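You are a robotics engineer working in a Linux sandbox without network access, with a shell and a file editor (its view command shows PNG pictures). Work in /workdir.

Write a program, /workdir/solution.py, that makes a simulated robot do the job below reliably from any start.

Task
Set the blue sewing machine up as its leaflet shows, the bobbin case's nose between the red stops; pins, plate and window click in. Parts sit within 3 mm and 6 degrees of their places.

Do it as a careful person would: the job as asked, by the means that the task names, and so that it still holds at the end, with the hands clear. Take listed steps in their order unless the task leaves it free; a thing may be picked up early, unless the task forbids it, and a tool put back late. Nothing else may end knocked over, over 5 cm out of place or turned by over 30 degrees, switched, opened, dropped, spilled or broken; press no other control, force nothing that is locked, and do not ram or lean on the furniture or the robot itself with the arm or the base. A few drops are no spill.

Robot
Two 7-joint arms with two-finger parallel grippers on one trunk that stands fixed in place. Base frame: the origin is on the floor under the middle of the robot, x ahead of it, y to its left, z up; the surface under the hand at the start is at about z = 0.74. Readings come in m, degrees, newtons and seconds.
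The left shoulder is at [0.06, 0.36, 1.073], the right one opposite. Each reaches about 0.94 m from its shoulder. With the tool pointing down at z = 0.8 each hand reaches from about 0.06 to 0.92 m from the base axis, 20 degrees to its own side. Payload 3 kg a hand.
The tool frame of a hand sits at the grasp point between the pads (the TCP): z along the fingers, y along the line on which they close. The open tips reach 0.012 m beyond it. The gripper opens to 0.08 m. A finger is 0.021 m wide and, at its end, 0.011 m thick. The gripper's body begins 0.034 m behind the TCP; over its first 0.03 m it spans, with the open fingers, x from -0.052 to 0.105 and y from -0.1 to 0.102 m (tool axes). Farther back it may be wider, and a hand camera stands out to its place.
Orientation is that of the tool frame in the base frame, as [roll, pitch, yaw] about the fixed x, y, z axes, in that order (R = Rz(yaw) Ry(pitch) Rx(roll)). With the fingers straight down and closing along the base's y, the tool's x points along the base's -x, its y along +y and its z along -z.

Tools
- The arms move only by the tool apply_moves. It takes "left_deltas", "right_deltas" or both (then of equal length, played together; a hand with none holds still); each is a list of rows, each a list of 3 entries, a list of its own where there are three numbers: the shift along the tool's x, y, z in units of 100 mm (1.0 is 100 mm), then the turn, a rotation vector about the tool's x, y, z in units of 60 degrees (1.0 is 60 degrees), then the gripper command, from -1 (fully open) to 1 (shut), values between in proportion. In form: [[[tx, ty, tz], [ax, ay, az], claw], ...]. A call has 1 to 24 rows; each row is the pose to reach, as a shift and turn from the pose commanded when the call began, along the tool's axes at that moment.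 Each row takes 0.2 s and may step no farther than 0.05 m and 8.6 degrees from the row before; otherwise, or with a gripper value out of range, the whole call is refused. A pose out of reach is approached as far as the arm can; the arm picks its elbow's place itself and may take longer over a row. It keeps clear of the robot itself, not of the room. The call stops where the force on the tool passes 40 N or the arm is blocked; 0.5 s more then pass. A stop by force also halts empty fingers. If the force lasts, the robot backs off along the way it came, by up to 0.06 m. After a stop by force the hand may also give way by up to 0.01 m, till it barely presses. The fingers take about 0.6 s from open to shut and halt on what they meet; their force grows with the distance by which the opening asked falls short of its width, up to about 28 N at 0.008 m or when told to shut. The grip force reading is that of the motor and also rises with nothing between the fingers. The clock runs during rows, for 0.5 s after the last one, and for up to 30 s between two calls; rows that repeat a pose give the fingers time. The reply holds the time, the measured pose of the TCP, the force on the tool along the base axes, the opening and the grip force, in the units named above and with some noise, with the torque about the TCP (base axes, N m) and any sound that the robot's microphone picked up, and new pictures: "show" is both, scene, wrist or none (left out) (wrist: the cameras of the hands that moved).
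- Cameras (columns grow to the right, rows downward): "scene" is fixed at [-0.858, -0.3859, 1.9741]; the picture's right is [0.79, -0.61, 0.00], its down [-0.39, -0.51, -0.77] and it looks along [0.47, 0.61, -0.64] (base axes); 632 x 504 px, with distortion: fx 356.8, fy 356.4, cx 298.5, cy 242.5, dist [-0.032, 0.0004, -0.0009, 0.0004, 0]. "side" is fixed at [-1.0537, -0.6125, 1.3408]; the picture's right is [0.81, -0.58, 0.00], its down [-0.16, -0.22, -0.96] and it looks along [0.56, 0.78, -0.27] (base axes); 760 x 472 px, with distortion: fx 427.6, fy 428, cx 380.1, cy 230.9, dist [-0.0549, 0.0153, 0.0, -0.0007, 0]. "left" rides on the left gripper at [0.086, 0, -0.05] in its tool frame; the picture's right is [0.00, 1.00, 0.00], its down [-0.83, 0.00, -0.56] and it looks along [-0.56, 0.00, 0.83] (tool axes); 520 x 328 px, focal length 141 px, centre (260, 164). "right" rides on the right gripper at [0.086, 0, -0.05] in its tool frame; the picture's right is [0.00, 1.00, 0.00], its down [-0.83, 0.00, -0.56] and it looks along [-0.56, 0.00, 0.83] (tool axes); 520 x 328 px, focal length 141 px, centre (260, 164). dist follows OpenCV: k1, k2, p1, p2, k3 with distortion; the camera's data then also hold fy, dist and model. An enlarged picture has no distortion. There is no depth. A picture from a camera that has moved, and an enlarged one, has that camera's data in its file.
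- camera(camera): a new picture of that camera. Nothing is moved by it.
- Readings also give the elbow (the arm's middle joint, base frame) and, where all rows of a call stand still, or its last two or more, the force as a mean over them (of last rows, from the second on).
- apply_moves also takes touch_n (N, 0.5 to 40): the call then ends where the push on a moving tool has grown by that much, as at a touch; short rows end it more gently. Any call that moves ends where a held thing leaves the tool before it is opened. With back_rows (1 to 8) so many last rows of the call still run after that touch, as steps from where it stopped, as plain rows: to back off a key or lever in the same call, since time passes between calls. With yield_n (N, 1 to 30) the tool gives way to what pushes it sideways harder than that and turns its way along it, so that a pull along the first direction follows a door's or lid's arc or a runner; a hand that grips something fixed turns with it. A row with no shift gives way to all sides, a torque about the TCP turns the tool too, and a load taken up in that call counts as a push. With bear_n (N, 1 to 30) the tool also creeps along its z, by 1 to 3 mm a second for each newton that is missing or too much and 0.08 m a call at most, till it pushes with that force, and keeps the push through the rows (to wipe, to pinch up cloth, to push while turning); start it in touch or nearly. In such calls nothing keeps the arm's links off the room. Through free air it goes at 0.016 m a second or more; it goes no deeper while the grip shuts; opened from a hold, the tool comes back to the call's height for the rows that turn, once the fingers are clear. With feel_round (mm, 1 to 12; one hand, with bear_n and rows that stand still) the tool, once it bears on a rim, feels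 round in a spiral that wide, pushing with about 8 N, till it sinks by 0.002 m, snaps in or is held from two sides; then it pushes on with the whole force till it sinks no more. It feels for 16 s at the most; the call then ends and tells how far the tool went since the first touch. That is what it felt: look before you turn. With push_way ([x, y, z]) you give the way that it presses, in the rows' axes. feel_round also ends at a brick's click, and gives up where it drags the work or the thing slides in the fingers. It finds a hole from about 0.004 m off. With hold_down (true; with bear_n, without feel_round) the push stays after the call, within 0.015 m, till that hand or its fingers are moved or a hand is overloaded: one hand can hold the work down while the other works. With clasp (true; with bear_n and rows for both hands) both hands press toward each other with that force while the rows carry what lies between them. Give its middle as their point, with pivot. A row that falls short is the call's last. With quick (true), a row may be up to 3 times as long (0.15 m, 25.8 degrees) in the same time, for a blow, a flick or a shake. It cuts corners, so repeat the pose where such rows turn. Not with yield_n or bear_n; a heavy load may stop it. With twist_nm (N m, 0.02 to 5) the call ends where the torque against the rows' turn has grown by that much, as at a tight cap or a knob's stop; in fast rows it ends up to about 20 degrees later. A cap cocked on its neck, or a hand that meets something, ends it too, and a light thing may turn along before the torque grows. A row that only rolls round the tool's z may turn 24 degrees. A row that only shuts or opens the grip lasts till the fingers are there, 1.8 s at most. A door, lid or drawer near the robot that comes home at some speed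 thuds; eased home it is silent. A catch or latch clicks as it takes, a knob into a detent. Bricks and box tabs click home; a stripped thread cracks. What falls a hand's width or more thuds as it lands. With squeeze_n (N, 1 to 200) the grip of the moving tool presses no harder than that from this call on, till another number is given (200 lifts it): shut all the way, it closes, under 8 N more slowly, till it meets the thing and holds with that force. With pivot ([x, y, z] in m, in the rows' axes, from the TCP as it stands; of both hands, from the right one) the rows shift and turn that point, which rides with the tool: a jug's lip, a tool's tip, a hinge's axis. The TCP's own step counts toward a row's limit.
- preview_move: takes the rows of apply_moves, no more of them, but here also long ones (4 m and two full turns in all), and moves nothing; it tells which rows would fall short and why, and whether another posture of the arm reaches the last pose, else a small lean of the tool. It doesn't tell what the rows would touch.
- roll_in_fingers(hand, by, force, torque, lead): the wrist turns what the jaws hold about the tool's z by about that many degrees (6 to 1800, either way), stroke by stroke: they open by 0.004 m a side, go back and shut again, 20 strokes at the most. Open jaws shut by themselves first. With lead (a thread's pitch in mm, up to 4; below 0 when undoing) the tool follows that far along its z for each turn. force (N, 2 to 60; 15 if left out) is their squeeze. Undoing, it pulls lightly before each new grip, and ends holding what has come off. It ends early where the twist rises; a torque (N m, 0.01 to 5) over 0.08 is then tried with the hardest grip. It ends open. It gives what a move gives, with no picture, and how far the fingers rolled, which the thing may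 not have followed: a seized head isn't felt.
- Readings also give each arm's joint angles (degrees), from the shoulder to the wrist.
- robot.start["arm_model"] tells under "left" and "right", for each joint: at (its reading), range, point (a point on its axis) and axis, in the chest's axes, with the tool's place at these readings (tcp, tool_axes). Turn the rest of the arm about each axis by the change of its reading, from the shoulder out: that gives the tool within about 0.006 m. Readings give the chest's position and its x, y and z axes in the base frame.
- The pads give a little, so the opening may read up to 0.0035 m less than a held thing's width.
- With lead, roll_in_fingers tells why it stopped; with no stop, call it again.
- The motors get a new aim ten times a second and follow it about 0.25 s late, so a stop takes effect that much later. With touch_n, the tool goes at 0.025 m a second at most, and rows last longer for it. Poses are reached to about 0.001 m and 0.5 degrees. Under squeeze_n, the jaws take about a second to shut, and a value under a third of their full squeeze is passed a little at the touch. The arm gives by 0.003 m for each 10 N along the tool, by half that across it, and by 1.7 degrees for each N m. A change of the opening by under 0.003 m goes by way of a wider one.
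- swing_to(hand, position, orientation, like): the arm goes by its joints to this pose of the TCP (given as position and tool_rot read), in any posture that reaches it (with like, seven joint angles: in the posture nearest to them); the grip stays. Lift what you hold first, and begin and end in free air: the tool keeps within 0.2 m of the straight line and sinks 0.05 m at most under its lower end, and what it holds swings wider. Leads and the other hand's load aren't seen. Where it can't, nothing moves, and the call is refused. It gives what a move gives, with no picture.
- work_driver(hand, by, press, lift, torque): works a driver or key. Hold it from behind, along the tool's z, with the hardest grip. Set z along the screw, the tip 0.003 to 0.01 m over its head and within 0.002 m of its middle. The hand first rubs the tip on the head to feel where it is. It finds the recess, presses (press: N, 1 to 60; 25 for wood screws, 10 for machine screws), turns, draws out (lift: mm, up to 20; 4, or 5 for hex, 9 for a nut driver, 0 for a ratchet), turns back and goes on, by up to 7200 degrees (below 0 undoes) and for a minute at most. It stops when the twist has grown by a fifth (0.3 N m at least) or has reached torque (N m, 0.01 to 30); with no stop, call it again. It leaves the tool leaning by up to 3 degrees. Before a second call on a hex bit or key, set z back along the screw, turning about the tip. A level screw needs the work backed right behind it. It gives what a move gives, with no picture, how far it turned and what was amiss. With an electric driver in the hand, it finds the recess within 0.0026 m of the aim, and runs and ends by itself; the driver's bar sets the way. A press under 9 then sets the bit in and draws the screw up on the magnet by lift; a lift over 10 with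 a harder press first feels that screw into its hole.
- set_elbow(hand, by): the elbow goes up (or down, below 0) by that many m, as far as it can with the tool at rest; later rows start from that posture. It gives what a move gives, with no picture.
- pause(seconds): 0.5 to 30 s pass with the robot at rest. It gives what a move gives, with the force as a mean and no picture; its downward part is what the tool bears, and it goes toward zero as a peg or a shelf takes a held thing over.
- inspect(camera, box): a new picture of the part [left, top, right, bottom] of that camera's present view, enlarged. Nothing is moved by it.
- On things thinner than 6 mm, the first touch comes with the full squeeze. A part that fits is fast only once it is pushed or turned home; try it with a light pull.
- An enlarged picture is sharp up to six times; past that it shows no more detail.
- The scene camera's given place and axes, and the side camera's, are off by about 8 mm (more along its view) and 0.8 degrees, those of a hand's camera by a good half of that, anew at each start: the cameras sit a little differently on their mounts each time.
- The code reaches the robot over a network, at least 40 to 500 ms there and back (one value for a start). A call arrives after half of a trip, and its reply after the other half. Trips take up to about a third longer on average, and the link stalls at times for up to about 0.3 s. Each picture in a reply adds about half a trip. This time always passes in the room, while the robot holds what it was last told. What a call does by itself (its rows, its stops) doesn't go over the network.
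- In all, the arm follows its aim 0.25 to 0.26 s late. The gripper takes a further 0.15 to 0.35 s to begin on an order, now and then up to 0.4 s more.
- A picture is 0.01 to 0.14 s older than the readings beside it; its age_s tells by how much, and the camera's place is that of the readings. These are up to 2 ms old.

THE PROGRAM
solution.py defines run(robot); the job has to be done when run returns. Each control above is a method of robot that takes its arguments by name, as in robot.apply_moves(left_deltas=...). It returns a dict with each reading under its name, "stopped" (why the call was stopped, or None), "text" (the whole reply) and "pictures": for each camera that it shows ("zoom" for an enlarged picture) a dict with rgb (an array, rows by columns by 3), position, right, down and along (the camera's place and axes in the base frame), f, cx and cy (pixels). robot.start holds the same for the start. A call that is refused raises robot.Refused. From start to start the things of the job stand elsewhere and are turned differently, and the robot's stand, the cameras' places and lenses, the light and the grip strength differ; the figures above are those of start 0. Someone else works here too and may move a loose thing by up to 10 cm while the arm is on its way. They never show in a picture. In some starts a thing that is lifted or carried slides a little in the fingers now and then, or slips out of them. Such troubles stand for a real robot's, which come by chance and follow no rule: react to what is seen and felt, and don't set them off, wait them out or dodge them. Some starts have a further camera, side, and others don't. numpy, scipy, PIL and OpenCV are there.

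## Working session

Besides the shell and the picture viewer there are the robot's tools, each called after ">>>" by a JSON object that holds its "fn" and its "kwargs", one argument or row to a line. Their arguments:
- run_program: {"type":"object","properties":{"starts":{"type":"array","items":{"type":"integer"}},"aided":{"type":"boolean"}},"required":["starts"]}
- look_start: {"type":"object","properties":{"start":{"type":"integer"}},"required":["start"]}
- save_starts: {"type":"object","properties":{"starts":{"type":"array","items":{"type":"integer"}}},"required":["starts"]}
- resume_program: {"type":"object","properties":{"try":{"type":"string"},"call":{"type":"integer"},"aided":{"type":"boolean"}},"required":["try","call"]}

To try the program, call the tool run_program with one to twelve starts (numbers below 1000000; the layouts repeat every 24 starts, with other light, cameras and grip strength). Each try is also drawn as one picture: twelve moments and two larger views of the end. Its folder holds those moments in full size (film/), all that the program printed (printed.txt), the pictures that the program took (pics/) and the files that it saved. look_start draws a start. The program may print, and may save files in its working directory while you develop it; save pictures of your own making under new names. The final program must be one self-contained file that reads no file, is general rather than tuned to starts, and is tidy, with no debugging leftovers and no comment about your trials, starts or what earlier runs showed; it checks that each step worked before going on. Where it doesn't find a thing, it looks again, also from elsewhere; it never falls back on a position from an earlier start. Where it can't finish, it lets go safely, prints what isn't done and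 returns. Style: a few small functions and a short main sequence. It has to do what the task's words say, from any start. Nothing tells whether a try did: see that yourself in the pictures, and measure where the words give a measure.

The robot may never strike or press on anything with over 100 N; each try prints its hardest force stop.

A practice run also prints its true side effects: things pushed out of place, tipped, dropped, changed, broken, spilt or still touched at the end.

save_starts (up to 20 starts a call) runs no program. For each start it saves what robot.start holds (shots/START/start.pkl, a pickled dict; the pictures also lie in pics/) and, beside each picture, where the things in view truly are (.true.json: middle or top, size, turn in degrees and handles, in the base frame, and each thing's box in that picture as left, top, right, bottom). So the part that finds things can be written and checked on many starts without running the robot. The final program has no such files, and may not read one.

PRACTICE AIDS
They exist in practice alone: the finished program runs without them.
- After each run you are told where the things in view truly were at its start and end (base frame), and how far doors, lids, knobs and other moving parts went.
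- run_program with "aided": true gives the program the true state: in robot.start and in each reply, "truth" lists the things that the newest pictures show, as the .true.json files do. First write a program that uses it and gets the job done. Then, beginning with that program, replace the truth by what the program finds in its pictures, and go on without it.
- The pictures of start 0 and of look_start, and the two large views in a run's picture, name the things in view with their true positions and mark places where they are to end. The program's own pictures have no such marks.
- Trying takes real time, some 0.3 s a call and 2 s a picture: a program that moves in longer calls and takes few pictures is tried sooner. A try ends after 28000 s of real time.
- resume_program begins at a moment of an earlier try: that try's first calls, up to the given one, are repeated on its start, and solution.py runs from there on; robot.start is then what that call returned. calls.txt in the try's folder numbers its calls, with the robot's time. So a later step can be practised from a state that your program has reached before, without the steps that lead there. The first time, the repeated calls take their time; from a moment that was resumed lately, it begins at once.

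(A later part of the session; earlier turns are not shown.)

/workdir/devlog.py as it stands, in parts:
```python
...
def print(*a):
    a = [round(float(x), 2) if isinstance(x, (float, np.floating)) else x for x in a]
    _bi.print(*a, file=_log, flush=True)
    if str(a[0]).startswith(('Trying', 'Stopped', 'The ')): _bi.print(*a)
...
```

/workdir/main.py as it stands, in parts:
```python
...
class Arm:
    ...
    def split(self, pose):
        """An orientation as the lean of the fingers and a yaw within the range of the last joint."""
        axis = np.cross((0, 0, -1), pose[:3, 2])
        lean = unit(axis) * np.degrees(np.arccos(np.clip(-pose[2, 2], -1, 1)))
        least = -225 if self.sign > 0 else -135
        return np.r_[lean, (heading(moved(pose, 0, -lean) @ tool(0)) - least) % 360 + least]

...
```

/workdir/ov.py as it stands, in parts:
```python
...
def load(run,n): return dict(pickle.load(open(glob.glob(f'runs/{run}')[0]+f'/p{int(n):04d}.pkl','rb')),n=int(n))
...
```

```bash
cd /workdir && cat src/f_handle.py src/g_steps.py src/h_main.py
```

```text
# ---------------------------------------------------------------- choosing a grip

def room(arm, hand, hold, thing, rise):
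    """How well the arm can come down to that pose, with open fingers round the thing; under 0 if it can't."""
    reach = min(arm.spare_reach(hand), arm.spare_reach(raised(hand, rise)) + 3)
    gap = 12
    for up in (0, rise / 2, rise) if reach > 0 else ():
        gap = min(gap, arm.clearance(raised(hand, up), hold.width + 2 * hold.gap, [thing]))
        if gap < 0:
            return gap
    return gap * min(1, reach / 40)


def ways(arm, thing, pose, hold, rise=50):
    """The room for each usable way to hold the thing at that pose."""
    rooms = {way: room(arm, pose @ inv(hold.grip(*way)), hold, thing, rise) * (1 - hold.tilts.index(way[1]) / 20)
             for way in product(hold.yaws, hold.tilts, hold.offsets)}
    return {way: value for way, value in rooms.items() if value > 0}


def pairs(here, there, shape):
    """Ways to take a thing here and to leave it there with one grip, the roomiest first."""
    found = [(a, b) for a, b in product(here, there) if a[1:] == b[1:] and (a[0] - b[0]) % (shape.period or 1) == 0]
    return sorted(found, key=lambda pair: 1 / here[pair[0]] + 1 / there[pair[1]])


def free_places(things, thing):
    """Poses in which the thing can stand on the table for a while, the handiest first."""
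    others = [other for other in things if other is not thing and other.pose is not None]
    for x, y in sorted(product(range(-150, 100, 40), range(-30, 500, 40)), key=lambda p: norm(np.subtract(p, (-150, 130)))):
        pose = things[0].pose @ frame((x, y, 0))
        if min(other.distance(at(pose, thing.shape.points)).min() for other in others) > 20:
            yield pose


# ---------------------------------------------------------------- picking up

def middle(thing):
    return at(thing.pose, (0, 0, thing.shape.height / 2))


def look_at(arm, thing, span=10):
    """Notes the pose of a thing that the camera faces."""
    view = arm.look(middle(thing), max(thing.shape.radius, thing.shape.height / 2) + span)
    pose = measure(view, thing, arm.things, thing.pose, span, 0 if thing.shape is PIN else 14)
    if pose is None:
        raise Trouble(f"the {thing.name} is not where it should be")
    thing.pose = pose


def lookout(hand, thing):
    """A pose, turned like that hand, from which the camera sees all of the thing from above."""
    camera = hand @ CAMERA
    away = max(150, 2.8 * thing.shape.radius) + thing.shape.height / 2
    return moved(hand, middle(thing) - away * unit(camera[:3, 2] - (0, 0, 0.9)) - camera[:3, 3])


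def close_on(arm, thing, hold, grip):
    arm.set_opening(0)
    print("  width", arm.width)
    if abs(arm.width + 1 - hold.width) > 4:
        arm.set_opening(hold.width + 2 * hold.gap)
        raise Trouble(f"the fingers missed the {thing.name}")
    arm.held, arm.grip = thing, inv(arm.pose) @ thing.pose
    arm.grip[1, 3] = grip[1, 3]


def grasp(arm, thing, hold, grip):
    """Measures the thing's place, comes down on it, closes the fingers and lifts it."""
    look_at(arm, thing)
    hand = thing.pose @ inv(grip)
    arm.reach(raised(hand, thing.shape.height - hold.height + 20))
    if arm.touch(hand, 4, 3) and (arm.pose - hand)[2, 3] > 2:
        raise Trouble(f"the fingers met something above the {thing.name}")
    arm.settle(hand, 0.7, 1)
    close_on(arm, thing, hold, grip)
    arm.go(raised(arm.pose, 40))


def best_room(rooms, there, shape):
    return max((rooms[way] for way, _ in pairs(rooms, there, shape)), default=0)


def pick(arm, thing, hold, there):
    """Takes the thing in a way that suits one of the ways there. Tells whether the arm could get at it."""
    here, best = ways(arm, thing, thing.pose, hold), {}
    for way, later in pairs(here, there, thing.shape):
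        best.setdefault(way, later)
    for way, later in islice(best.items(), 4):
        hand = thing.pose @ inv(hold.grip(*way))
        arm.other.park()
        arm.opening = hold.width + 2 * hold.gap
        if any(arm.travel(pose, [hand]) for pose in (lookout(hand, thing), raised(hand, thing.shape.height + 50))):
            print(" ", arm.side, "way", way, round(here[way], 1), later, round(there[later], 1))
            thing.pose = thing.pose @ frame(yaw=way[0] - later[0])
            grasp(arm, thing, hold, hold.grip(*later))
            return True
    return False


def relay(arm, thing, hold, there, least):
    """Lets the hand that has most room, and more than least, set the thing where the arm can grip it as it needs."""
    loose = hold if thing.shape is FELT else replace(hold, tilts=(0, 15, -15, 27, -27, 40, -40, 50, -50))
    rooms = {helper: max(ways(helper, thing, thing.pose, loose).values(), default=0) for helper in (arm, arm.other)}
    helper = max(rooms, key=rooms.get)
    places = (place for place in free_places(arm.things, thing)
              if best_room(ways(arm, thing, place, hold), there, thing.shape) > 3)
    for place in islice(places, 4 * (rooms[helper] > least)):
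        if pick(helper, thing, loose, ways(helper, thing, place, loose)):
            return put_down(helper, place)


def fetch(arm, thing, hold, there):
    """Gets the thing into the arm's hand, held in one of the ways there."""
    room = best_room(ways(arm, thing, thing.pose, hold), there, thing.shape)
    if room < 3:
        relay(arm, thing, hold, there, 2 * room)
    if not pick(arm, thing, hold, there):
        relay(arm, thing, hold, there, 0)
        if not pick(arm, thing, hold, there):
            raise Trouble(f"neither hand can get at the {thing.name}")


def hand_over(giver, hold, grip):
    """Passes the held thing to the other hand, in the air in front of the robot."""
    thing, taker = giver.held, giver.other
    meeting = tool((500, 0, TABLE + 330), -90 * taker.sign, 45)
    giver.reach(meeting @ grip @ inv(giver.grip))
    check_grip(giver)
    taker.opening = hold.width + 20
    hand = thing.pose @ inv(grip)
    taker.reach(hand @ frame((0, 0, -90)))
    taker.go(hand @ frame((0, 0, -25)))
    taker.touch(hand, 4, 3)
    taker.settle(hand, 0.7, 1)
    close_on(taker, thing, hold, grip)
    giver.held = None
    giver.set_opening(hold.width + 20)
    giver.go(giver.pose @ frame((0, 0, -90)))
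    giver.park()


# ---------------------------------------------------------------- putting down

def check_grip(arm):
    """Looks at the thing in the fingers, unless it is flat and seen edge on, and notes how far it has slid."""
    thing, shape, half = arm.held, arm.held.shape, arm.width / 2 + 0.5
    if shape.height < 20 and unit(at(inv(thing.pose) @ arm.pose, CAMERA[:3, 3]))[2] < 0.45:
        return
    view = arm.look(middle(thing), max(24, shape.radius + 10, shape.height / 2 + 10))
    pads = [Thing("", Shape([box(-9, 9, half, half + 15, -34, 12), box(-9, 9, -half - 15, -half, -34, 12)]), arm.pose)]
    noted = agreement(view, shape, thing.pose, pads)
    best = best_fit(view, shape, thing.pose, arm.pose, pads)
    change = inv(thing.pose) @ best
    shift = norm(view.project(at(best, shape.points)) - view.project(at(thing.pose, shape.points)), axis=1).mean() / view.scale(middle(thing))
    print("  held", round(arm.width, 1), "agree", round(noted, 2), round(agreement(view, shape, best, pads), 2), "shift", round(shift, 2), (best - thing.pose)[:3, 3], turn_vector(change))
    if shift > 0.5 and agreement(view, shape, best, pads) > noted + 0.05:
        thing.pose, arm.grip = best, inv(arm.pose) @ best


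def best_fit(view, shape, pose, hand, others):
    """The pose that fits the view best, among those into which a thing can slide between the fingers of that hand."""
    pivot = hand @ frame((0, 0, 9))
    starts = [pose]
    for pitch in (0, -10, 10):
        turned = pivot @ frame(pitch=pitch) @ inv(pivot) @ pose
        starts += search(view, shape, turned, (6, 0, 6), step=0.75, count=1, others=others, axes=hand)
    fits = [refine([view], shape, start, (2, 0.3, 2, 0, 4, 0), others, axes=pivot) for start in starts]
    return max(fits, key=lambda fit: agreement(view, shape, fit, others) - 0.01 * norm((fit - pose)[:3, 3]))


def above(arm, seat):
    return (arm.held.pose - seat)[2, 3]


def lower(arm, seat, entry, leave, shy):
    """Brings the held thing to entry above its seat and shy short of it, then down to leave above it.

    If it catches on a rim, feels round for the way in."""
    arm.reach(raised(seat @ inv(arm.grip), entry + 18), [seat @ inv(arm.grip)])
    check_grip(arm)
    hand = seat @ inv(arm.grip)
    start = raised(seat @ frame((-shy, 0, 0)) @ inv(arm.grip), entry)
    if not arm.touch(start, 3, 4):
        arm.settle(start)
    for width in (3, 5, None):
        if not arm.touch(raised(arm.pose, max(leave - 1 - above(arm, seat), -8)), 3) and above(arm, seat) > leave + 1:
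            arm.touch(raised(arm.pose, leave - 1 - above(arm, seat)), 4, 3)
        print("  lowered", (arm.pose - hand)[:3, 3])
        if above(arm, seat) < leave + 2:
            break
        if not width:
            raise Trouble(f"the {arm.held.name} does not go in")
        arm.feel_round(width, 8)
    centred = raised(hand, above(arm, seat) + 0.5)
    if norm((arm.pose - centred)[:2, 3]) > 1 and not arm.touch(centred, 3):
        arm.settle(centred, 0.5, 1)
        print("  lowered", (arm.pose - hand)[:3, 3])


def let_go(arm, pose, gap, rise):
    """Opens the fingers by gap a side and draws them up."""
    arm.set_opening(arm.width + 1 + 2 * gap)
    arm.held.pose, arm.held = pose, None
    arm.go(raised(arm.pose, max(rise, 25)), step=15)


def put_down(arm, place):
    shape = arm.held.shape
    arm.reach(raised(place @ inv(arm.grip), 25))
    check_grip(arm)
    hand = place @ inv(arm.grip)
    arm.touch(raised(hand, 4), 3, 4)
    arm.touch(raised(hand, -3), 2)
    print("  put down", (arm.pose - hand)[:3, 3])
    let_go(arm, place, 5, shape.height + 25)


@dataclass
class Press:
    """How the finger tips press on the middle of a part."""
    height: float                 # at which they come to rest above the part's seat
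    opening: float = 0
    tilt: float = 27
    sway: tuple = (2.5, 2.5, 0)   # along x, along y and about z, to rub the part in


def rub(arm, shift, sway):
    """Presses down and sways while it goes by the shift, so that a part under the tips finds its seat."""
    poses = []
    for angle in np.linspace(0, 4 * np.pi, 23):
        size = min(1, angle / 2, (4 * np.pi - angle) / 2)
        x, y, twist = size * np.multiply(sway, (np.cos(angle), np.sin(angle), np.sin(angle / 2)))
        poses.append(moved(arm.pose, shift * min(1, angle / 2) + (x, y, 0), (0, 0, twist)))
    arm.play(poses, bear_n=5, push_way=(-arm.pose[2, :3]).tolist())
    arm.go(raised(arm.pose, 5))


def press(arm, part, seat, how, clicks):
    """Presses on a part until it is down and there have been that many clicks; rubs it if it stands proud."""
    arm.opening, snaps = how.opening, arm.clicks < clicks
    tips = frame((-10.5 * min(how.tilt / 15, 1), 0, -12))
    hand, home = (tool(at(pose, (0, 0, how.height)), 0, how.tilt) @ tips for pose in (part.pose, seat))
    arm.reach(raised(hand, 22))
    for rubs_left in (2, 1, 0):
        arm.touch(raised(hand, 7), 3, 4)
        arm.touch(raised(hand, -6), 12 if snaps else 3)
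        height = (arm.pose - home)[2, 3]
        print("  pressed", (arm.pose - home)[:3, 3], arm.clicks)
        is_home = arm.clicks >= clicks if snaps else -1.5 < height < 0.8
        if is_home or height < -4 or not rubs_left:
            break
        rub(arm, (home - hand)[:3, 3] * (1, 1, 0), how.sway)
        hand = home
    arm.go(raised(arm.pose, 22))
    if not is_home:
        raise Trouble(f"the {part.name} is not home")


# ---------------------------------------------------------------- the steps

@dataclass
class Step:
    """How one part is fitted."""
    name: str
    side: str
    seat: tuple           # in the machine's axes
    hold: Hold
    entry: float          # how high above the seat the part must come in
    leave: float          # and where the fingers let it go,
    gap: float            # opening this far a side
    ways: tuple = ()      # the ways to hold it there; if none are given, any that have room
    lean: float = 0       # of the part as it goes in
    shy: float = 0        # how far toward the robot it keeps on the way in
    press: Press = None
    clicks: bool = False


INTO_WELL, CAMERA_UP = ((0, 27, (0, 0)),), (-35, -27, -45)
ON_FELT = MACHINE_TOP + 4
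PIN_BY_TOP = Hold(6, 79, (40, 30), gap=8)
PIN_BY_FOOT = Hold(6, 26, (60,), offsets=((5, 0),))
FELT_BY_RIM = Hold(46, 0.3, (0, -5, -10), gap=4)
STEPS = [
    Step("hook", "left", (*WELL, WELL_FLOOR), Hold(42, 4.5, (27,), gap=4), 18, 9.5, 1.5, INTO_WELL,
         shy=1.5, press=Press(10, 14)),
    Step("bobbin case", "left", (*WELL, WELL_FLOOR + 4),
         Hold(30, 4.3, (27,), (0, 15, 30, 330, 345, 150, 165, 180, 195, 210), gap=4, edge=5), 11, 3.2, 2.5, INTO_WELL,
         press=Press(10.6, 8, sway=(2, 2, 12))),
    Step("wound bobbin", "left", (*WELL, WELL_FLOOR + 6.8), Hold(20.4, 3.8, (27,), edge=5), 11, 5.2, 3, INTO_WELL,
         press=Press(11.2)),
    # One finger goes into the plate's hole, the other onto its short edge.
    Step("plate", "left", (*WELL, LEDGE), Hold(25, 0.5, (27,), (0, 180), ((0, 28), (0, -28)), 4), 9, 5.3, 2,
         ((0, 27, (0, 28)), (0, 27, (0, -28))), press=Press(5, 36, sway=(2.5, 1.5, 0)), clicks=True),
    Step("window", "left", (*WELL, LEDGE + 2.5), Hold(22, 3, (27,), (0, 180), edge=5), 6, 2.5, 4, INTO_WELL,
         press=Press(10, tilt=33), clicks=True),
    # The attachment leans forward, or the hand would meet the machine's arm.
    Step("attachment", "left", (*PEGS, BASE_TOP + 1.7), Hold(42.3, 42.6, (0, 10), (90, 270), ((30, 0), (40, 0))),
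         14, 6, 12, ((270, 10, (40, 0)), (270, 0, (30, 0))), lean=10, press=Press(51.9)),
    Step("right pin", "right", (*RIGHT_HOLE, MACHINE_TOP - 18), PIN_BY_FOOT, 21, 3, 6, press=Press(94, tilt=10, sway=(1, 1, 0)),
         clicks=True),
    Step("left pin", "right", (*LEFT_HOLE, MACHINE_TOP - 18), PIN_BY_FOOT, 21, 3, 6, press=Press(94, tilt=10, sway=(1, 1, 0)),
         clicks=True),
    Step("left felt", "right", (*LEFT_HOLE, MACHINE_TOP), FELT_BY_RIM, 79, 35, 4),
    Step("right felt", "right", (*RIGHT_HOLE, MACHINE_TOP), FELT_BY_RIM, 79, 35, 4),
    Step("spool", "right", (*RIGHT_HOLE, ON_FELT), Hold(27, 30, CAMERA_UP), 75, 0, 4),
    Step("cone", "right", (*LEFT_HOLE, ON_FELT), Hold(28, 75, CAMERA_UP), 75, 0, 4),
    Step("bare bobbin", "right", (*WINDER, MACHINE_TOP + 2.3), Hold(20.4, 2.4, CAMERA_UP), 19, 0, 4),
    Step("spool holder", "right", (*RIGHT_HOLE, ON_FELT + 56.5), Hold(16, 3.9, CAMERA_UP), 18.5, 0, 4)]


def take_pin(arm, pin, hold, there):
    """The other hand draws the pin out of the block by its top, and this one takes it over near its foot."""
    way = max(there, key=there.get)
    if not pick(arm.other, pin, PIN_BY_TOP, {((way[0] + 180) % 360, tilt, (0, 0)): 12 for tilt in PIN_BY_TOP.tilts}):
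        raise Trouble(f"the {pin.name} is out of reach")
    hand_over(arm.other, hold, hold.grip(*way))


def bring(arm, part, step, seat):
    """Fetches the part and lets it go at its seat."""
    there = dict.fromkeys(step.ways, 12) or ways(arm, part, raised(seat, step.leave + 8), step.hold,
                                                 step.entry + 10 - step.leave)
    (take_pin if part.shape is PIN else fetch)(arm, part, step.hold, there)
    lower(arm, seat @ frame((-step.lean / 10, 0, 0), pitch=-step.lean), step.entry, step.leave, step.shy)
    let_go(arm, seat, step.gap, max(step.entry, part.shape.height) - step.hold.height - step.leave + 12)


def is_at(part, seat, within):
    """Whether the part is that near to its seat, and turned like it."""
    period = part.shape.period
    error = (heading(inv(seat) @ part.pose) + period / 2) % period - period / 2 if period else 0
    return norm((part.pose - seat)[:2, 3]) < within and abs((part.pose - seat)[2, 3]) < 3 * within and abs(error) < 4 * within


def finish(arm, part, step, seat, clicks):
    """Makes sure that the part is home: by pressing on it, or else by a look."""
    if step.press:
        if not (step.clicks and arm.clicks > clicks):
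            press(arm, part, seat, step.press, clicks + step.clicks)
    else:
        look_at(arm, part, 5)
        if not is_at(part, seat, 2):
            raise Trouble(f"the {part.name} does not sit right")
    part.pose = seat


# ---------------------------------------------------------------- the main sequence

def set_aside(arm):
    """Sets the held thing down on a free place of the table."""
    for place, yaw in product(islice(free_places(arm.things, arm.held), 8), (0, 45, -45, 90, -90, 180)):
        place = place @ frame(yaw=heading(arm.held.pose) + yaw)
        hand = place @ inv(arm.grip)
        if arm.clearance(hand) > 2 and arm.travel(raised(hand, 25), [hand]):
            return put_down(arm, place)
    raise Trouble(f"there is no place to set the {arm.held.name} down")


def withdraw(arm):
    """Empties the hand and parks it."""
    if arm.held and arm.width < 2:
        arm.held = None
    for _ in range(5):
        if arm.clearance(arm.pose) < 6 and arm.clearance(raised(arm.pose, 20)) >= arm.clearance(arm.pose) - 1:
            arm.touch(raised(arm.pose, 20), 8, 4)
    if arm.held:
        set_aside(arm)
    arm.park()


def carry_out(arm, part, step, seat):
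    """Does one step. If something goes wrong, finds the part anew and tries again."""
    clicks, refit = arm.clicks, False
    for _ in range(5):
        try:
            if part.pose is None:
                raise Trouble(f"the {part.name} was not found")
            if refit or not is_at(part, seat, 4 if step.press else 2):
                refit = False
                bring(arm, part, step, seat)
            refit = True
            return finish(arm, part, step, seat, clicks)
        except Trouble as trouble:
            print(f"Trying again: {trouble}.")
            withdraw(arm), withdraw(arm.other)
            find_again(arm, part, seat)
    raise Trouble(f"the {part.name} could not be fitted")


def run(robot):
    things, steps = [], list(STEPS)
    arms = {side: Arm(robot, side, things) for side in ("left", "right")}
    arms["left"].other, arms["right"].other = arms["right"], arms["left"]
    try:
        parts = find_parts(arms["left"], arms["right"])
        for step in STEPS:
            carry_out(arms[step.side], parts[step.name], step, parts["machine"].pose @ frame(step.seat))
            steps.remove(step)
    except Trouble as trouble:
        print(f"Stopped: {trouble}. Not fitted: {', '.join(step.name for step in steps)}.")
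    for arm in arms.values():
        try:
            withdraw(arm)
        except Trouble as trouble:
            print(f"The {arm.side} hand stays where it is: {trouble}.")
```

```bash
cd /workdir && for f in build.sh devlog.py d1.py peek.py ov.py dbg.py ed.py sm.sh lg.sh sim.py; do echo "#### $f"; cat $f; done; ls runs | tail -12; ls runs/036_start3 runs/036_start3/pics
```

```text
#### build.sh
#!/bin/bash
cd /workdir; cat src/*.py > main.py; cat main.py ${@} > solution.py; python3 -m py_compile solution.py
#### devlog.py
import pickle as _pk, time as _time, builtins as _bi, traceback as _tb
np.set_printoptions(suppress=True, linewidth=170, precision=2)
_log = open('log.txt', 'w')
def print(*a):
    a = [round(float(x), 2) if isinstance(x, (float, np.floating)) else x for x in a]
    _bi.print(*a, file=_log, flush=True)
    if str(a[0]).startswith(('Trying', 'Stopped', 'The ')): _bi.print(*a)
class Spy:
    "logs every picture with its readings"
    def __init__(s, r, n=0): s.r, s.n, s.start, s.Refused, s.last = r, n, r.start, r.Refused, r.start
    def __getattr__(s, name):
        def call(**kw):
            rep = getattr(s.r, name)(**kw); s.n += 1
            if 'left_position' in rep: s.last = rep
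            for k, p in rep.get('pictures', {}).items():
                arm = ARMS.get(kw.get('camera', k))
                extra = dict(mount=arm.mount, things={t.name: t.pose for t in arm.things}, held=arm.held and arm.held.name) if arm else {}
                _pk.dump(dict(p, cam=kw.get('camera', k), rep={a: b for a, b in s.last.items() if a != 'pictures'}, truth=rep.get('truth'), **extra), open(f'p{s.n:04d}.pkl', 'wb'))
                print(f'   [{s.n}] pic')
            note = ' / '.join(l for l in rep['text'].split('\n') if not l.startswith(('clock', 'left_', 'right_', 'chest', 'left joints', 'right joints', 'truth', 'stops so far')))
            if name not in ('inspect', 'camera') and note and not (name == 'preview_move' and 'short' not in note): print(f'   [{s.n}] ' + note.replace('the force on the tool changed by as much as was asked', 'touch').split('; the commanded')[0][:200])
            return rep
        return call
ARMS = {}
_init = Arm.__init__
def _new(self, robot, side, things): _init(self, robot, side, things); ARMS[side] = self
Arm.__init__ = _new
#### d1.py
def dump(name):
    left, right = ARMS['left'], ARMS['right']; robot = left.robot
    left.robot = right.robot = None
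    _pk.dump((left, right, robot.n), open(f"ck_{name.replace(' ', '')}.pkl", "wb"))
    left.robot = right.robot = robot
    print(f"== {name}: call {robot.n}, clock {robot.last['clock']:.0f}, cpu {_time.process_time():.0f}")
def restore(path, robot):
    left, right, n = _pk.load(open(path, "rb"))
    robot = Spy(robot, n)
    for arm in left, right: arm.robot = robot; arm.note(robot.start); ARMS[arm.side] = arm
    return left, right, {t.name: t for t in left.things}
import sys as _sys, types as _types
_m = _sys.modules.setdefault('sol', _types.ModuleType('sol'))
for _c in (Arm, Thing, Shape, Hold): _c.__module__ = 'sol'; setattr(_m, _c.__name__, _c)
SHAPES = {k: v for k, v in globals().items() if isinstance(v, Shape)}
Shape.__reduce__ = lambda s: (_shape, ([k for k, v in SHAPES.items() if v is s][0],))
def _shape(k): return SHAPES[k]
_shape.__module__ = 'sol'; _m._shape = _shape
_carry_out, _run = carry_out, run
def carry_out(arm, part, *a):
    dump(part.name); _carry_out(arm, part, *a)
def run(robot):
    _run(Spy(robot)); dump('end')
def resume(robot, run, name, last=None):
    left, right, T = restore(f"/workdir/runs/{run}/ck_{name.replace(' ', '')}.pkl", robot)
    names = [s.name for s in STEPS]
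    try:
        for step in STEPS[names.index(name):names.index(last) + 1 if last else None]:
            carry_out(ARMS[step.side], T[step.name], step, T['machine'].pose @ frame(step.seat))
    except Trouble as trouble: print('Stopped:', trouble)
    withdraw(left); withdraw(right); dump('end')
#### peek.py
def peek(arm, tag, t=None):
    t = t or arm.held; v = arm.look(middle(t), max(32, t.shape.height / 2 + 10)); p = _pk.load(open(f'p{arm.robot.n:04d}.pkl', 'rb'))
    tr = min(p['truth'], key=lambda x: norm(1000 * np.array(x['centre']) - middle(t)))
    print('  peek', tag, tr['name'], 1000 * np.array(tr['centre']) - middle(t), 'tilt', tr['tilt'], round(np.degrees(np.arccos(min(1, t.pose[2, 2]))), 1), arm.width)
_close_on, _check = close_on, check_grip
def close_on(arm, *a): _close_on(arm, *a); peek(arm, 'closed')
def check_grip(arm): peek(arm, 'check'); _check(arm)
_let_go = let_go
def let_go(arm, *a): peek(arm, 'letgo'); _let_go(arm, *a)
#### ov.py
"ov.py run:n:thing ... : crops with the noted pose (green) and, for held things, the best fit (magenta)"
import sys
from dbg import *
import main
SH=dict(PARTS,**{'left pin':PIN,'right pin':PIN})
def load(run,n): return dict(pickle.load(open(glob.glob(f'runs/{run}')[0]+f'/p{int(n):04d}.pkl','rb')),n=int(n))
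def pads_of(p):
    half=1000*p['rep'][p['cam']+'_gripper_width']/2+.5
    return [Thing("", Shape([box(-9, 9, half, half + 15, -34, 12), box(-9, 9, -half - 15, -half, -34, 12)]), tcp(p))]
def paint(v,items,label,scale=1.0):
    im=np.clip(v.rgb*min(2,150/np.percentile(v.rgb,90)),0,255).astype(np.uint8)[...,::-1]
    im=cv2.resize(im,None,fx=scale,fy=scale,interpolation=cv2.INTER_CUBIC)
    for (shape,pose,oth),c in zip(items,((0,255,0),(255,0,255),(0,255,255))):
        for u,w in (v.project(at(pose,outline(v,shape,pose,oth)[:,:3]))+.5)*scale-.5:
            if abs(u)<1e4 and abs(w)<1e4: cv2.circle(im,(int(u*16),int(w*16)),12,c,-1,cv2.LINE_AA,4)
    im=im[::-1,::-1]; h,w=im.shape[:2]; im=im[:,int(w*.13):int(w*.87)].copy(); cv2.putText(im,label,(3,14),0,.5,(0,255,255),1); return im
if __name__=='__main__':
    ims=[]
    for a in sys.argv[1:]:
        run,n,*name=a.split(':'); p=load(run.replace('_','_start'),n); v=V(p,p['mount']); name=(name or [p['held']])[0]; items=[]
        if name:
            name=[k for k in SH if k.startswith(name) or k.endswith(name)][0]; sh,pose=SH[name],p['things'][name]
            if pose is None: pass
            elif p['held']==name: o=pads_of(p); items=[(sh,pose,o),(sh,best_fit(v,sh,pose,tcp(p),o),o)]
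            else: items=[(sh,pose,())]
        ims.append(cv2.resize(paint(v,items,a),(385,328)))
    tile(ims,min(4,len(ims)))
#### dbg.py
"dev helpers"
import pickle,cv2,numpy as np
from main import *
def metre_mount(f):
    m=np.load(f); return np.r_[m[:3]*1000,np.degrees(m[3:])]
def draw(view,items,scale=2,flip=True,label=None):
    im=np.clip(view.rgb,0,255).astype(np.uint8)[...,::-1]
    im=cv2.resize(im,None,fx=scale,fy=scale,interpolation=cv2.INTER_CUBIC)
    for shape,pose in items:
        e=outline(view,shape,pose)
        for u,v in (view.project(at(pose,e[:,:3]))+.5)*scale-.5:
            if abs(u)<1e4 and abs(v)<1e4: cv2.circle(im,(int(u*16),int(v*16)),12,(0,255,0),-1,cv2.LINE_AA,4)
    if flip: im=im[::-1,::-1].copy()
    if label: cv2.putText(im,label,(3,14),0,.5,(0,255,255),1)
    return im
def tile(ims,cols,out='v/a.png'):
    ims=list(ims)
    while len(ims)%cols: ims.append(ims[0]*0)
    cv2.imwrite(out,np.vstack([np.hstack(ims[i:i+cols]) for i in range(0,len(ims),cols)]))
def load_pic(run,n):
    import json,glob
    f=glob.glob(f'{run}/pics/{n:03d}_*.json')[0]
    d=json.load(open(f)); d['rgb']=cv2.imread(f[:-5]+'.png')[...,::-1]
    return d
import glob
np.set_printoptions(suppress=True,linewidth=170,precision=2)
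LAY=pickle.load(open('/workdir/layouts.pkl','rb'))
def pics(run):
    return [dict(pickle.load(open(f,'rb')),n=int(f[-8:-4])) for f in sorted(glob.glob(run+'/p[0-9]*.pkl'))]
def tcp(p):
    k=p['cam']; r,pp,y=p['rep'][k+'_tool_rot']; return frame(1000*np.array(p['rep'][k+'_position']),y,pp,r)
def V(p,m=np.zeros(6)): return View(p,tcp(p),m)
def state(name):
    import sys,types,main
    m=sys.modules.setdefault('sol',types.ModuleType('sol'))
    for c in ('Arm','Thing','Shape','Hold'): setattr(m,c,getattr(main,c))
    m._shape=lambda k:getattr(main,k)
    return pickle.load(open(f'/workdir/ck/{name}.pkl','rb'))
def ck(run,name):
    import sys,types,main
    m=sys.modules.setdefault('sol',types.ModuleType('sol'))
    for c in ('Arm','Thing','Shape','Hold'): setattr(m,c,getattr(main,c))
    m._shape=lambda k:getattr(main,k)
    L,R,n=pickle.load(open(f'/workdir/runs/{run}/ck_{name}.pkl','rb')); return L,R,{t.name:t for t in L.things}
#### ed.py
def sub(p,*pairs):
    p='/workdir/'+p; s=open(p).read()
    for a,b in zip(pairs[::2],pairs[1::2]):
        assert a in s,(p,a); s=s.replace(a,b)
    open(p,'w').write(s)
def redef(p,name,new):
    "replaces a top-level function (or method, if new is indented)"
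    import re
    p='/workdir/'+p; s=open(p).read(); ind=re.match(' *',name).group()
    m=re.search(r'^'+ind+r'def '+name.strip()+r'\(.*?(?=\n+'+ind+r'\S|\n+\S|\n*\Z)',s,re.S|re.M); assert m,name
    open(p,'w').write(s[:m.start()]+new.strip('\n')+s[m.end():])
#### sm.sh
#!/bin/bash
# sm.sh run : one line per step
python3 - "$@" <<'P'
import sys,re,glob
for d in sorted(glob.glob(f'/workdir/runs/{sys.argv[1]}*'),key=lambda d:int(d.split('start')[1])):
    print('--',d.split('/')[-1])
    t=open(d+'/log.txt').read()
    for part in re.split(r'^== ',t,flags=re.M)[1:]:
        L=part.split('\n'); name=L[0].split(':')[0]; call=re.search(r'call (\d+), clock (\d+)',L[0]); o=f'{name[-9:]:9s} {call[1]:>3s} '
        for l in L[1:]:
            n=[round(float(x),1) for x in re.findall(r'-?\d+\.?\d*',l)]
            if l.startswith('  measure'): o+=f'm{np3(n)} ' if 0 else f'm({n[0]:g},{n[1]:g},{n[2]:g};{n[3]:g};{l.split()[-1]}) '
            elif l.startswith('  held'): o+=f'h({n[1]:g}>{n[2]:g};{n[4]:g},{n[5]:g},{n[6]:g}) '
            elif l.startswith('  lowered'): o+=f'L({n[0]:g},{n[1]:g},{n[2]:g}) '
            elif l.startswith('  pressed'): o+=f'P({n[2]:g}) '
            elif l.startswith('  put down'): o+='PUT '
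            elif l.startswith(('Trying','Stopped')): o+='!!'+l.split(': ',1)[1][:60]+' '
            elif l.startswith('spot'): o+='s'+' '.join(l.split()[-4:])+' '
            if 'heard' in l: o+=l.split('heard: ')[1].split(' /')[0].upper()+' '
            if 'N' in l and 'passed' in l: o+='FORCE '
        print(o)
P
#### lg.sh
#!/bin/bash
# lg.sh run from [to] : part of a log without the noise
awk -v a="== $2" -v b="== ${3:-zzzz}" 'index($0,a)==1{p=1} index($0,b)==1{p=0} p' runs/$1/log.txt | grep -v -E "^ +\[[0-9]+\] (stopped in row [0-9]+ \([a-z]+ hand\): touch)$" | awk '/^ +\[[0-9]+\] pic$/{printf "%s", $1; next} {print}' | cut -c1-${W:-170}
#### sim.py
"offline layouts for the planner"
from dbg import *
import main
S0=pickle.load(open('/workdir/shots/0/start.pkl','rb'))
class Fake: start=S0
NM={'rotary hook':('hook',HOOK),'bobbin case':('case',CASE),'wound bobbin':('wound',WOUND_BOBBIN),'bare bobbin':('bare',BARE_BOBBIN),'flat-bed attachment':('attachment',ATTACHMENT),'sewing cone':('cone',CONE),'thread spool':('spool',SPOOL),'spool holder':('holder',HOLDER),'hook plate':('plate',PLATE),'spool pin':('pin',PIN),'spool felt':('felt',FELT),'bobbin window':('window',WINDOW)}
def world(k):
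    m,th=LAY[k]; M=frame((*np.array(m)*1000,740))
    things=[Thing('machine',MACHINE,M),Thing('leaflet',LEAFLET,M)]; T={t.name:t for t in things}
    for t in th:
        n,s=NM[t['name']]
        if n in T: n+='2'
        c=np.array(t['centre'][:2])*1000; P=frame((*c,t['foot_top_z'][0]*1000),t['yaw']+90)
        if s is CASE: P=P@frame((-5.5,0,0)) 
        T[n]=Thing(n,s,P); things.append(T[n])
    p=T['plate'].pose
    T['tray']=Thing('tray',TRAY,frame(p[:3,3]-(0,0,13)-90*p[:3,1]*np.sign(p[1,1]),heading(p))); things.append(T['tray'])
    a=T['pin'].pose
    T['block']=Thing('block',PIN_BLOCK,a@frame((0,-27.5,-6)) if 'pin2' not in T else frame((a[:3,3]+T['pin2'].pose[:3,3])/2-(0,0,6),heading(a))); things.append(T['block'])
    return Arm(Fake,'left',things),Arm(Fake,'right',things),T
032_start0
032_start2
032_start3
032_start5
033_start5
034_start0
034_start3
034_start5
035_start0
035_start3
035_start5
036_start3
runs/036_start3:
calls.txt
ck_rightpin.pkl
film
film.png
log.txt
p0238.pkl
p0244.pkl
p0248.pkl
p0249.pkl
p0256.pkl
p0264.pkl
p0265.pkl
pics
printed.txt
solution.py

runs/036_start3/pics:
278_zoom.json
278_zoom.png
284_zoom.json
284_zoom.png
289_zoom.json
289_zoom.png
290_zoom.json
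290_zoom.png
297_zoom.json
297_zoom.png
306_zoom.json
306_zoom.png
307_zoom.json
307_zoom.png
```

```bash
cd /workdir && python3 ov.py 036_3:238:"right pin" 036_3:244 036_3:248 036_3:249 036_3:256 036_3:264 036_3:265 && python3 -c "
import pickle,numpy as np
for n in (244,248,256,264):
    p=pickle.load(open(f'runs/036_start3/p{n:04d}.pkl','rb'))
    print(n,p['cam'],{k:v for k,v in p['rep'].items() if k.endswith(('position','tool_rot')) and not k.startswith('chest')})
    print([t for t in p['truth'] if 'pin' in t['name']])
"
```

```text
244 left {'left_position': [0.8105, 0.0814, 0.8413], 'left_tool_rot': [-179.8, 29.8, 103.4], 'right_position': [0.5705, -0.4305, 1.1404], 'right_tool_rot': [-179.8, 0.1, -179.9]}
[{'name': 'spool pin', 'centre': [0.785, 0.129, 0.793], 'size': [0.009, 0.009, 0.094], 'yaw': -62.0, 'tilt': 0, 'foot_top_z': [0.746, 0.84]}, {'name': 'spool pin', 'centre': [0.811, 0.081, 0.793], 'size': [0.009, 0.009, 0.094], 'yaw': -62.0, 'tilt': 0, 'foot_top_z': [0.746, 0.84]}, {'name': 'spool pin block', 'centre': [0.798, 0.105, 0.751], 'size': [0.099, 0.044, 0.022], 'yaw': -62.0, 'tilt': 0, 'foot_top_z': [0.74, 0.762]}]
248 left {'left_position': [0.5006, 0.0202, 1.1166], 'left_tool_rot': [180.0, 44.7, 90.0], 'right_position': [0.5701, -0.4314, 1.1402], 'right_tool_rot': [-179.8, 0.1, 180.0]}
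[{'name': 'spool pin', 'centre': [0.785, 0.129, 0.793], 'size': [0.009, 0.009, 0.094], 'yaw': -62.0, 'tilt': 0, 'foot_top_z': [0.746, 0.84]}, {'name': 'spool pin', 'centre': [0.501, 0.007, 1.07], 'size': [0.009, 0.009, 0.094], 'yaw': -74.0, 'tilt': 15, 'foot_top_z': [1.023, 1.117]}]
256 right {'left_position': [0.5004, 0.0201, 1.1166], 'left_tool_rot': [-179.9, 44.7, 90.1], 'right_position': [0.5002, -0.0027, 1.0662], 'right_tool_rot': [179.9, 44.6, -90.1]}
[{'name': 'spool pin', 'centre': [0.785, 0.129, 0.793], 'size': [0.009, 0.009, 0.094], 'yaw': -62.0, 'tilt': 0, 'foot_top_z': [0.746, 0.84]}, {'name': 'spool pin', 'centre': [0.5, 0.007, 1.07], 'size': [0.009, 0.009, 0.094], 'yaw': -75.0, 'tilt': 15, 'foot_top_z': [1.024, 1.117]}]
264 right {'left_position': [0.5702, 0.4299, 1.1405], 'left_tool_rot': [179.8, -0.2, -179.8], 'right_position': [0.7092, -0.2098, 1.0443], 'right_tool_rot': [179.3, 60.6, 149.7]}
[{'name': 'spool pin', 'centre': [0.785, 0.129, 0.793], 'size': [0.009, 0.009, 0.094], 'yaw': -62.0, 'tilt': 0, 'foot_top_z': [0.746, 0.84]}, {'name': 'spool pin', 'centre': [0.716, -0.214, 1.051], 'size': [0.009, 0.009, 0.094], 'yaw': 165.0, 'tilt': 1, 'foot_top_z': [1.004, 1.098]}]
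```

View /workdir/v/a.png

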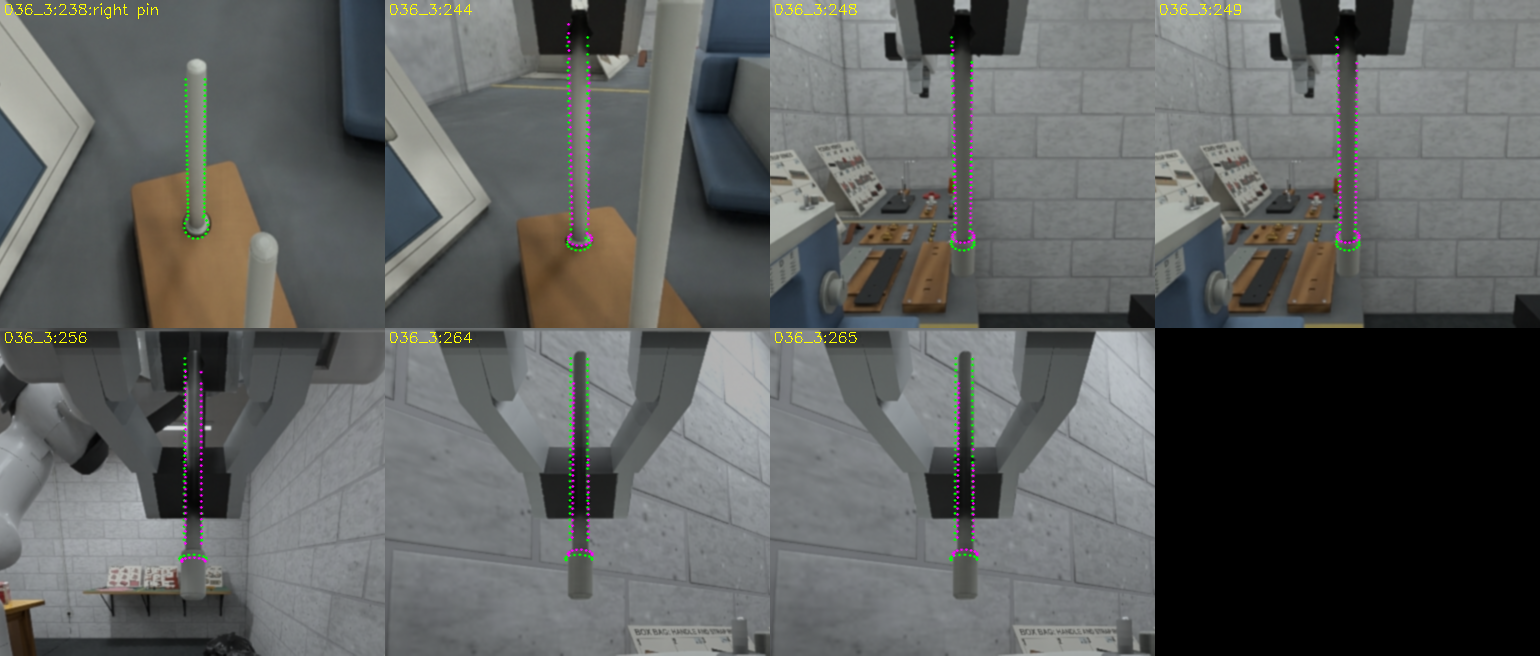

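View /workdir/runs/036_start3/film.png

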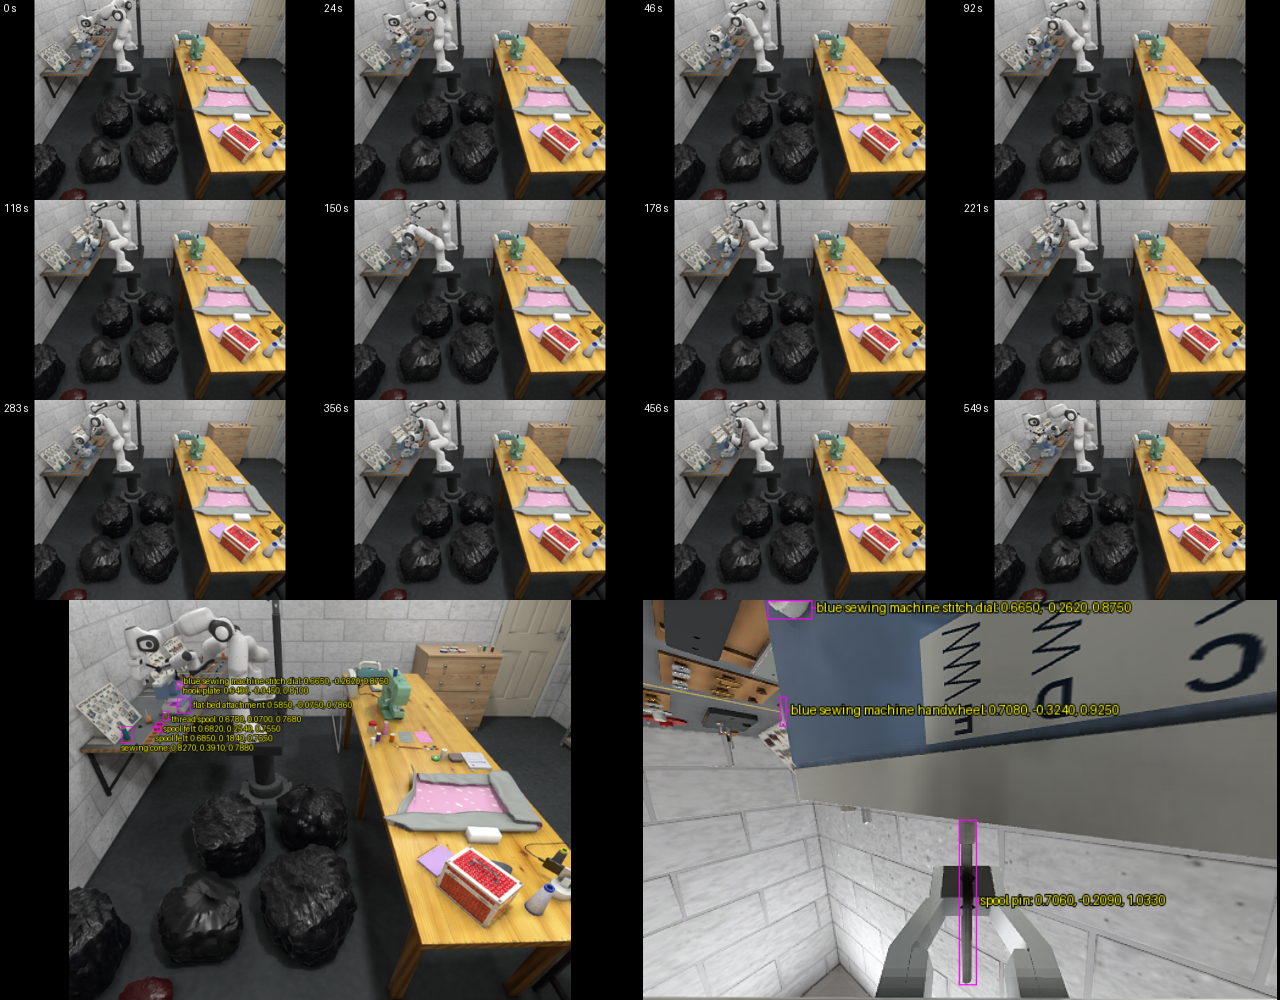

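```bash
cd /workdir && grep -l "left the tool" runs/*/log.txt; for r in $(grep -l "left the tool" runs/*/log.txt); do echo "#### $r"; grep -B7 -A2 "left the tool" $r | cut -c1-220; done; python3 - <<'E'
import pickle,numpy as np
L=pickle.load(open('/workdir/layouts.pkl','rb'))
for k in range(24):
    m,th=L[k]; m=np.array(m)*1000
    d={}
    for t in th:
        if t['name'] in('spool pin','thread spool','sewing cone','spool holder','bare bobbin','spool felt'): d.setdefault(t['name'].split()[-1],[]).append(tuple((np.array(t['centre'][:2])*1000).round().astype(int)))
    print(k,m.round(),{a:[(int(x),int(y)) for x,y in b] for a,b in d.items()})
E
```

```text
runs/031_start3/log.txt
runs/035_start0/log.txt
runs/035_start5/log.txt
#### runs/031_start3/log.txt
== window: call 165, clock 288, cpu 75
  left way (180, 27, (0, 0)) 3.9 (0, 27, (0, 0)) 12
   [169] pic
  measure window [1.53 0.42 0.  ] -6.6 0.76
   [172] pic
  measure window [0.55 0.16 0.  ] 5.4 0.71
  width 20.8
   [178] stopped in row 23 (left hand): the held thing left the tool
Trying again: the window slipped out of the fingers.
   [184] pic
#### runs/035_start0/log.txt
  lowered [ 3.71 -2.49  4.85]
   [294] stopped in row 2 (right hand): touch
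== left pin: call 296, clock 585, cpu 117
  left way (0, 40, (0, 0)) 12.0 (150, 40, (0, 0)) 12
   [302] pic
  measure left pin [-4.14 -0.2   7.  ] 0.0 0.79
  width 4.2
   [310] heard: thud / stopped in row 18 (left hand): the held thing left the tool
Trying again: the left pin slipped out of the fingers.
  left way (60, 40, (0, 0)) 12.0 (150, 40, (0, 0)) 12
#### runs/035_start5/log.txt
   [144] stopped in row 12 (left hand): touch
  pressed [ 0.08  0.05 -0.26] 0
== plate: call 145, clock 282, cpu 79
  left way (180, 27, (0, 28)) 5.5 (0, 27, (0, 28)) 12
   [148] pic
  measure plate [ 0.05 -0.19  0.  ] -0.1 0.97
  width 26.1
   [154] stopped in row 3 (left hand): the held thing left the tool
Trying again: the plate slipped out of the fingers.
   [160] pic
0 [ 658. -200.] {'bobbin': [(564, 324)], 'felt': [(690, 180), (690, 110)], 'cone': [(804, 398)], 'spool': [(712, 15)], 'holder': [(630, 4)], 'pin': [(837, 102), (840, 47)]}
1 [ 658. -300.] {'bobbin': [(573, 209)], 'felt': [(693, 119), (692, 49)], 'cone': [(554, 288)], 'spool': [(831, -129)], 'holder': [(520, 104)], 'pin': [(772, 46), (775, -9)]}
2 [ 658. -200.] {'bobbin': [(528, 259)], 'felt': [(696, 197), (696, 127)], 'cone': [(561, 398)], 'spool': [(514, -9)], 'holder': [(621, 31)], 'pin': [(833, 81), (819, 28)]}
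3 [ 658. -150.] {'bobbin': [(607, 250)], 'felt': [(682, 254), (685, 184)], 'cone': [(827, 391)], 'spool': [(678, 70)], 'holder': [(822, 199)], 'pin': [(785, 129), (811, 81)]}
4 [ 658. -200.] {'bobbin': [(567, 278)], 'felt': [(687, 179), (685, 109)], 'cone': [(562, 399)], 'spool': [(790, -59)], 'holder': [(536, 191)], 'pin': [(791, 132), (791, 77)]}
5 [ 708. -250.] {'bobbin': [(646, 260)], 'felt': [(734, 174), (729, 104)], 'cone': [(590, 255)], 'spool': [(699, -13)], 'holder': [(561, -132)], 'pin': [(836, 52), (841, -2)]}
6 [ 758. -150.] {'bobbin': [(605, 349)], 'felt': [(778, 231), (768, 161)], 'cone': [(666, 432)], 'spool': [(697, 58)], 'holder': [(638, 53)], 'pin': [(894, 191), (884, 137)]}
7 [ 708. -200.] {'bobbin': [(647, 332)], 'felt': [(732, 185), (726, 116)], 'cone': [(569, 238)], 'spool': [(758, 5)], 'holder': [(619, 1)], 'pin': [(851, 166), (829, 115)]}
8 [ 658. -150.] {'bobbin': [(634, 288)], 'felt': [(712, 230), (712, 160)], 'cone': [(533, 275)], 'spool': [(634, 101)], 'holder': [(517, -7)], 'pin': [(815, 204), (806, 150)]}
9 [ 658. -200.] {'bobbin': [(540, 259)], 'felt': [(687, 153), (686, 83)], 'cone': [(631, 413)], 'spool': [(502, -30)], 'holder': [(595, 15)], 'pin': [(809, 136), (828, 84)]}
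10 [ 708. -150.] {'bobbin': [(642, 248)], 'felt': [(728, 260), (728, 190)], 'cone': [(646, 466)], 'spool': [(567, 141)], 'holder': [(550, 349)], 'pin': [(842, 187), (835, 132)]}
11 [ 658. -200.] {'bobbin': [(525, 199)], 'felt': [(697, 224), (708, 155)], 'cone': [(820, 222)], 'spool': [(733, 69)], 'holder': [(545, 112)], 'pin': [(818, 144), (809, 90)]}
12 [ 708. -200.] {'bobbin': [(622, 288)], 'felt': [(745, 184), (744, 114)], 'cone': [(637, 406)], 'spool': [(857, -95)], 'holder': [(580, 147)], 'pin': [(862, 144), (852, 90)]}
13 [ 658. -250.] {'bobbin': [(582, 289)], 'felt': [(691, 80), (684, 11)], 'cone': [(516, 221)], 'spool': [(526, -25)], 'holder': [(498, 132)], 'pin': [(800, 47), (804, -8)]}
14 [ 708. -250.] {'bobbin': [(680, 254)], 'felt': [(751, 138), (748, 69)], 'cone': [(649, 343)], 'spool': [(848, 135)], 'holder': [(579, 135)], 'pin': [(895, 22)]}
15 [ 658. -300.] {'bobbin': [(512, 210)], 'felt': [(693, 107), (684, 38)], 'cone': [(589, 258)], 'spool': [(735, -67)], 'holder': [(521, 100)], 'pin': [(821, 36), (817, -18)]}
16 [ 658. -250.] {'bobbin': [(568, 273)], 'felt': [(696, 148), (695, 78)], 'cone': [(597, -35)], 'spool': [(819, -90)], 'holder': [(617, 181)], 'pin': [(792, 40), (791, -15)]}
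17 [ 658. -300.] {'bobbin': [(582, 100)], 'felt': [(705, 114), (699, 44)], 'cone': [(596, 311)], 'spool': [(807, -130)], 'holder': [(576, 0)], 'pin': [(795, 30), (795, -25)]}
18 [ 658. -250.] {'bobbin': [(604, 324)], 'felt': [(683, 97), (679, 27)], 'cone': [(536, 266)], 'spool': [(809, -136)], 'holder': [(546, 176)], 'pin': [(775, 68), (778, 13)]}
19 [ 658. -300.] {'bobbin': [(580, 223)], 'felt': [(697, 44), (697, -26)], 'cone': [(524, 140)], 'spool': [(532, -51)], 'holder': [(598, -93)], 'pin': [(777, 3), (796, -49)]}
20 [ 658. -200.] {'bobbin': [(616, 269)], 'felt': [(701, 208), (707, 138)], 'cone': [(597, 361)], 'spool': [(585, 70)], 'holder': [(662, 50)], 'pin': [(788, 127), (786, 72)]}
21 [ 658. -300.] {'bobbin': [(596, 222)], 'felt': [(684, 103), (680, 33)], 'cone': [(574, -73)], 'spool': [(795, 51)], 'holder': [(602, 67)], 'pin': [(808, -72), (829, -123)]}
22 [ 708. -200.] {'bobbin': [(616, 260)], 'felt': [(744, 149), (740, 79)], 'cone': [(662, 388)], 'spool': [(549, -13)], 'holder': [(653, 173)], 'pin': [(866, 97), (851, 44)]}
23 [ 758. -200.] {'bobbin': [(661, 197)], 'felt': [(783, 211), (791, 141)], 'cone': [(612, 408)], 'spool': [(662, 149)], 'holder': [(718, 22)], 'pin': [(905, 123), (880, 74)]}
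```

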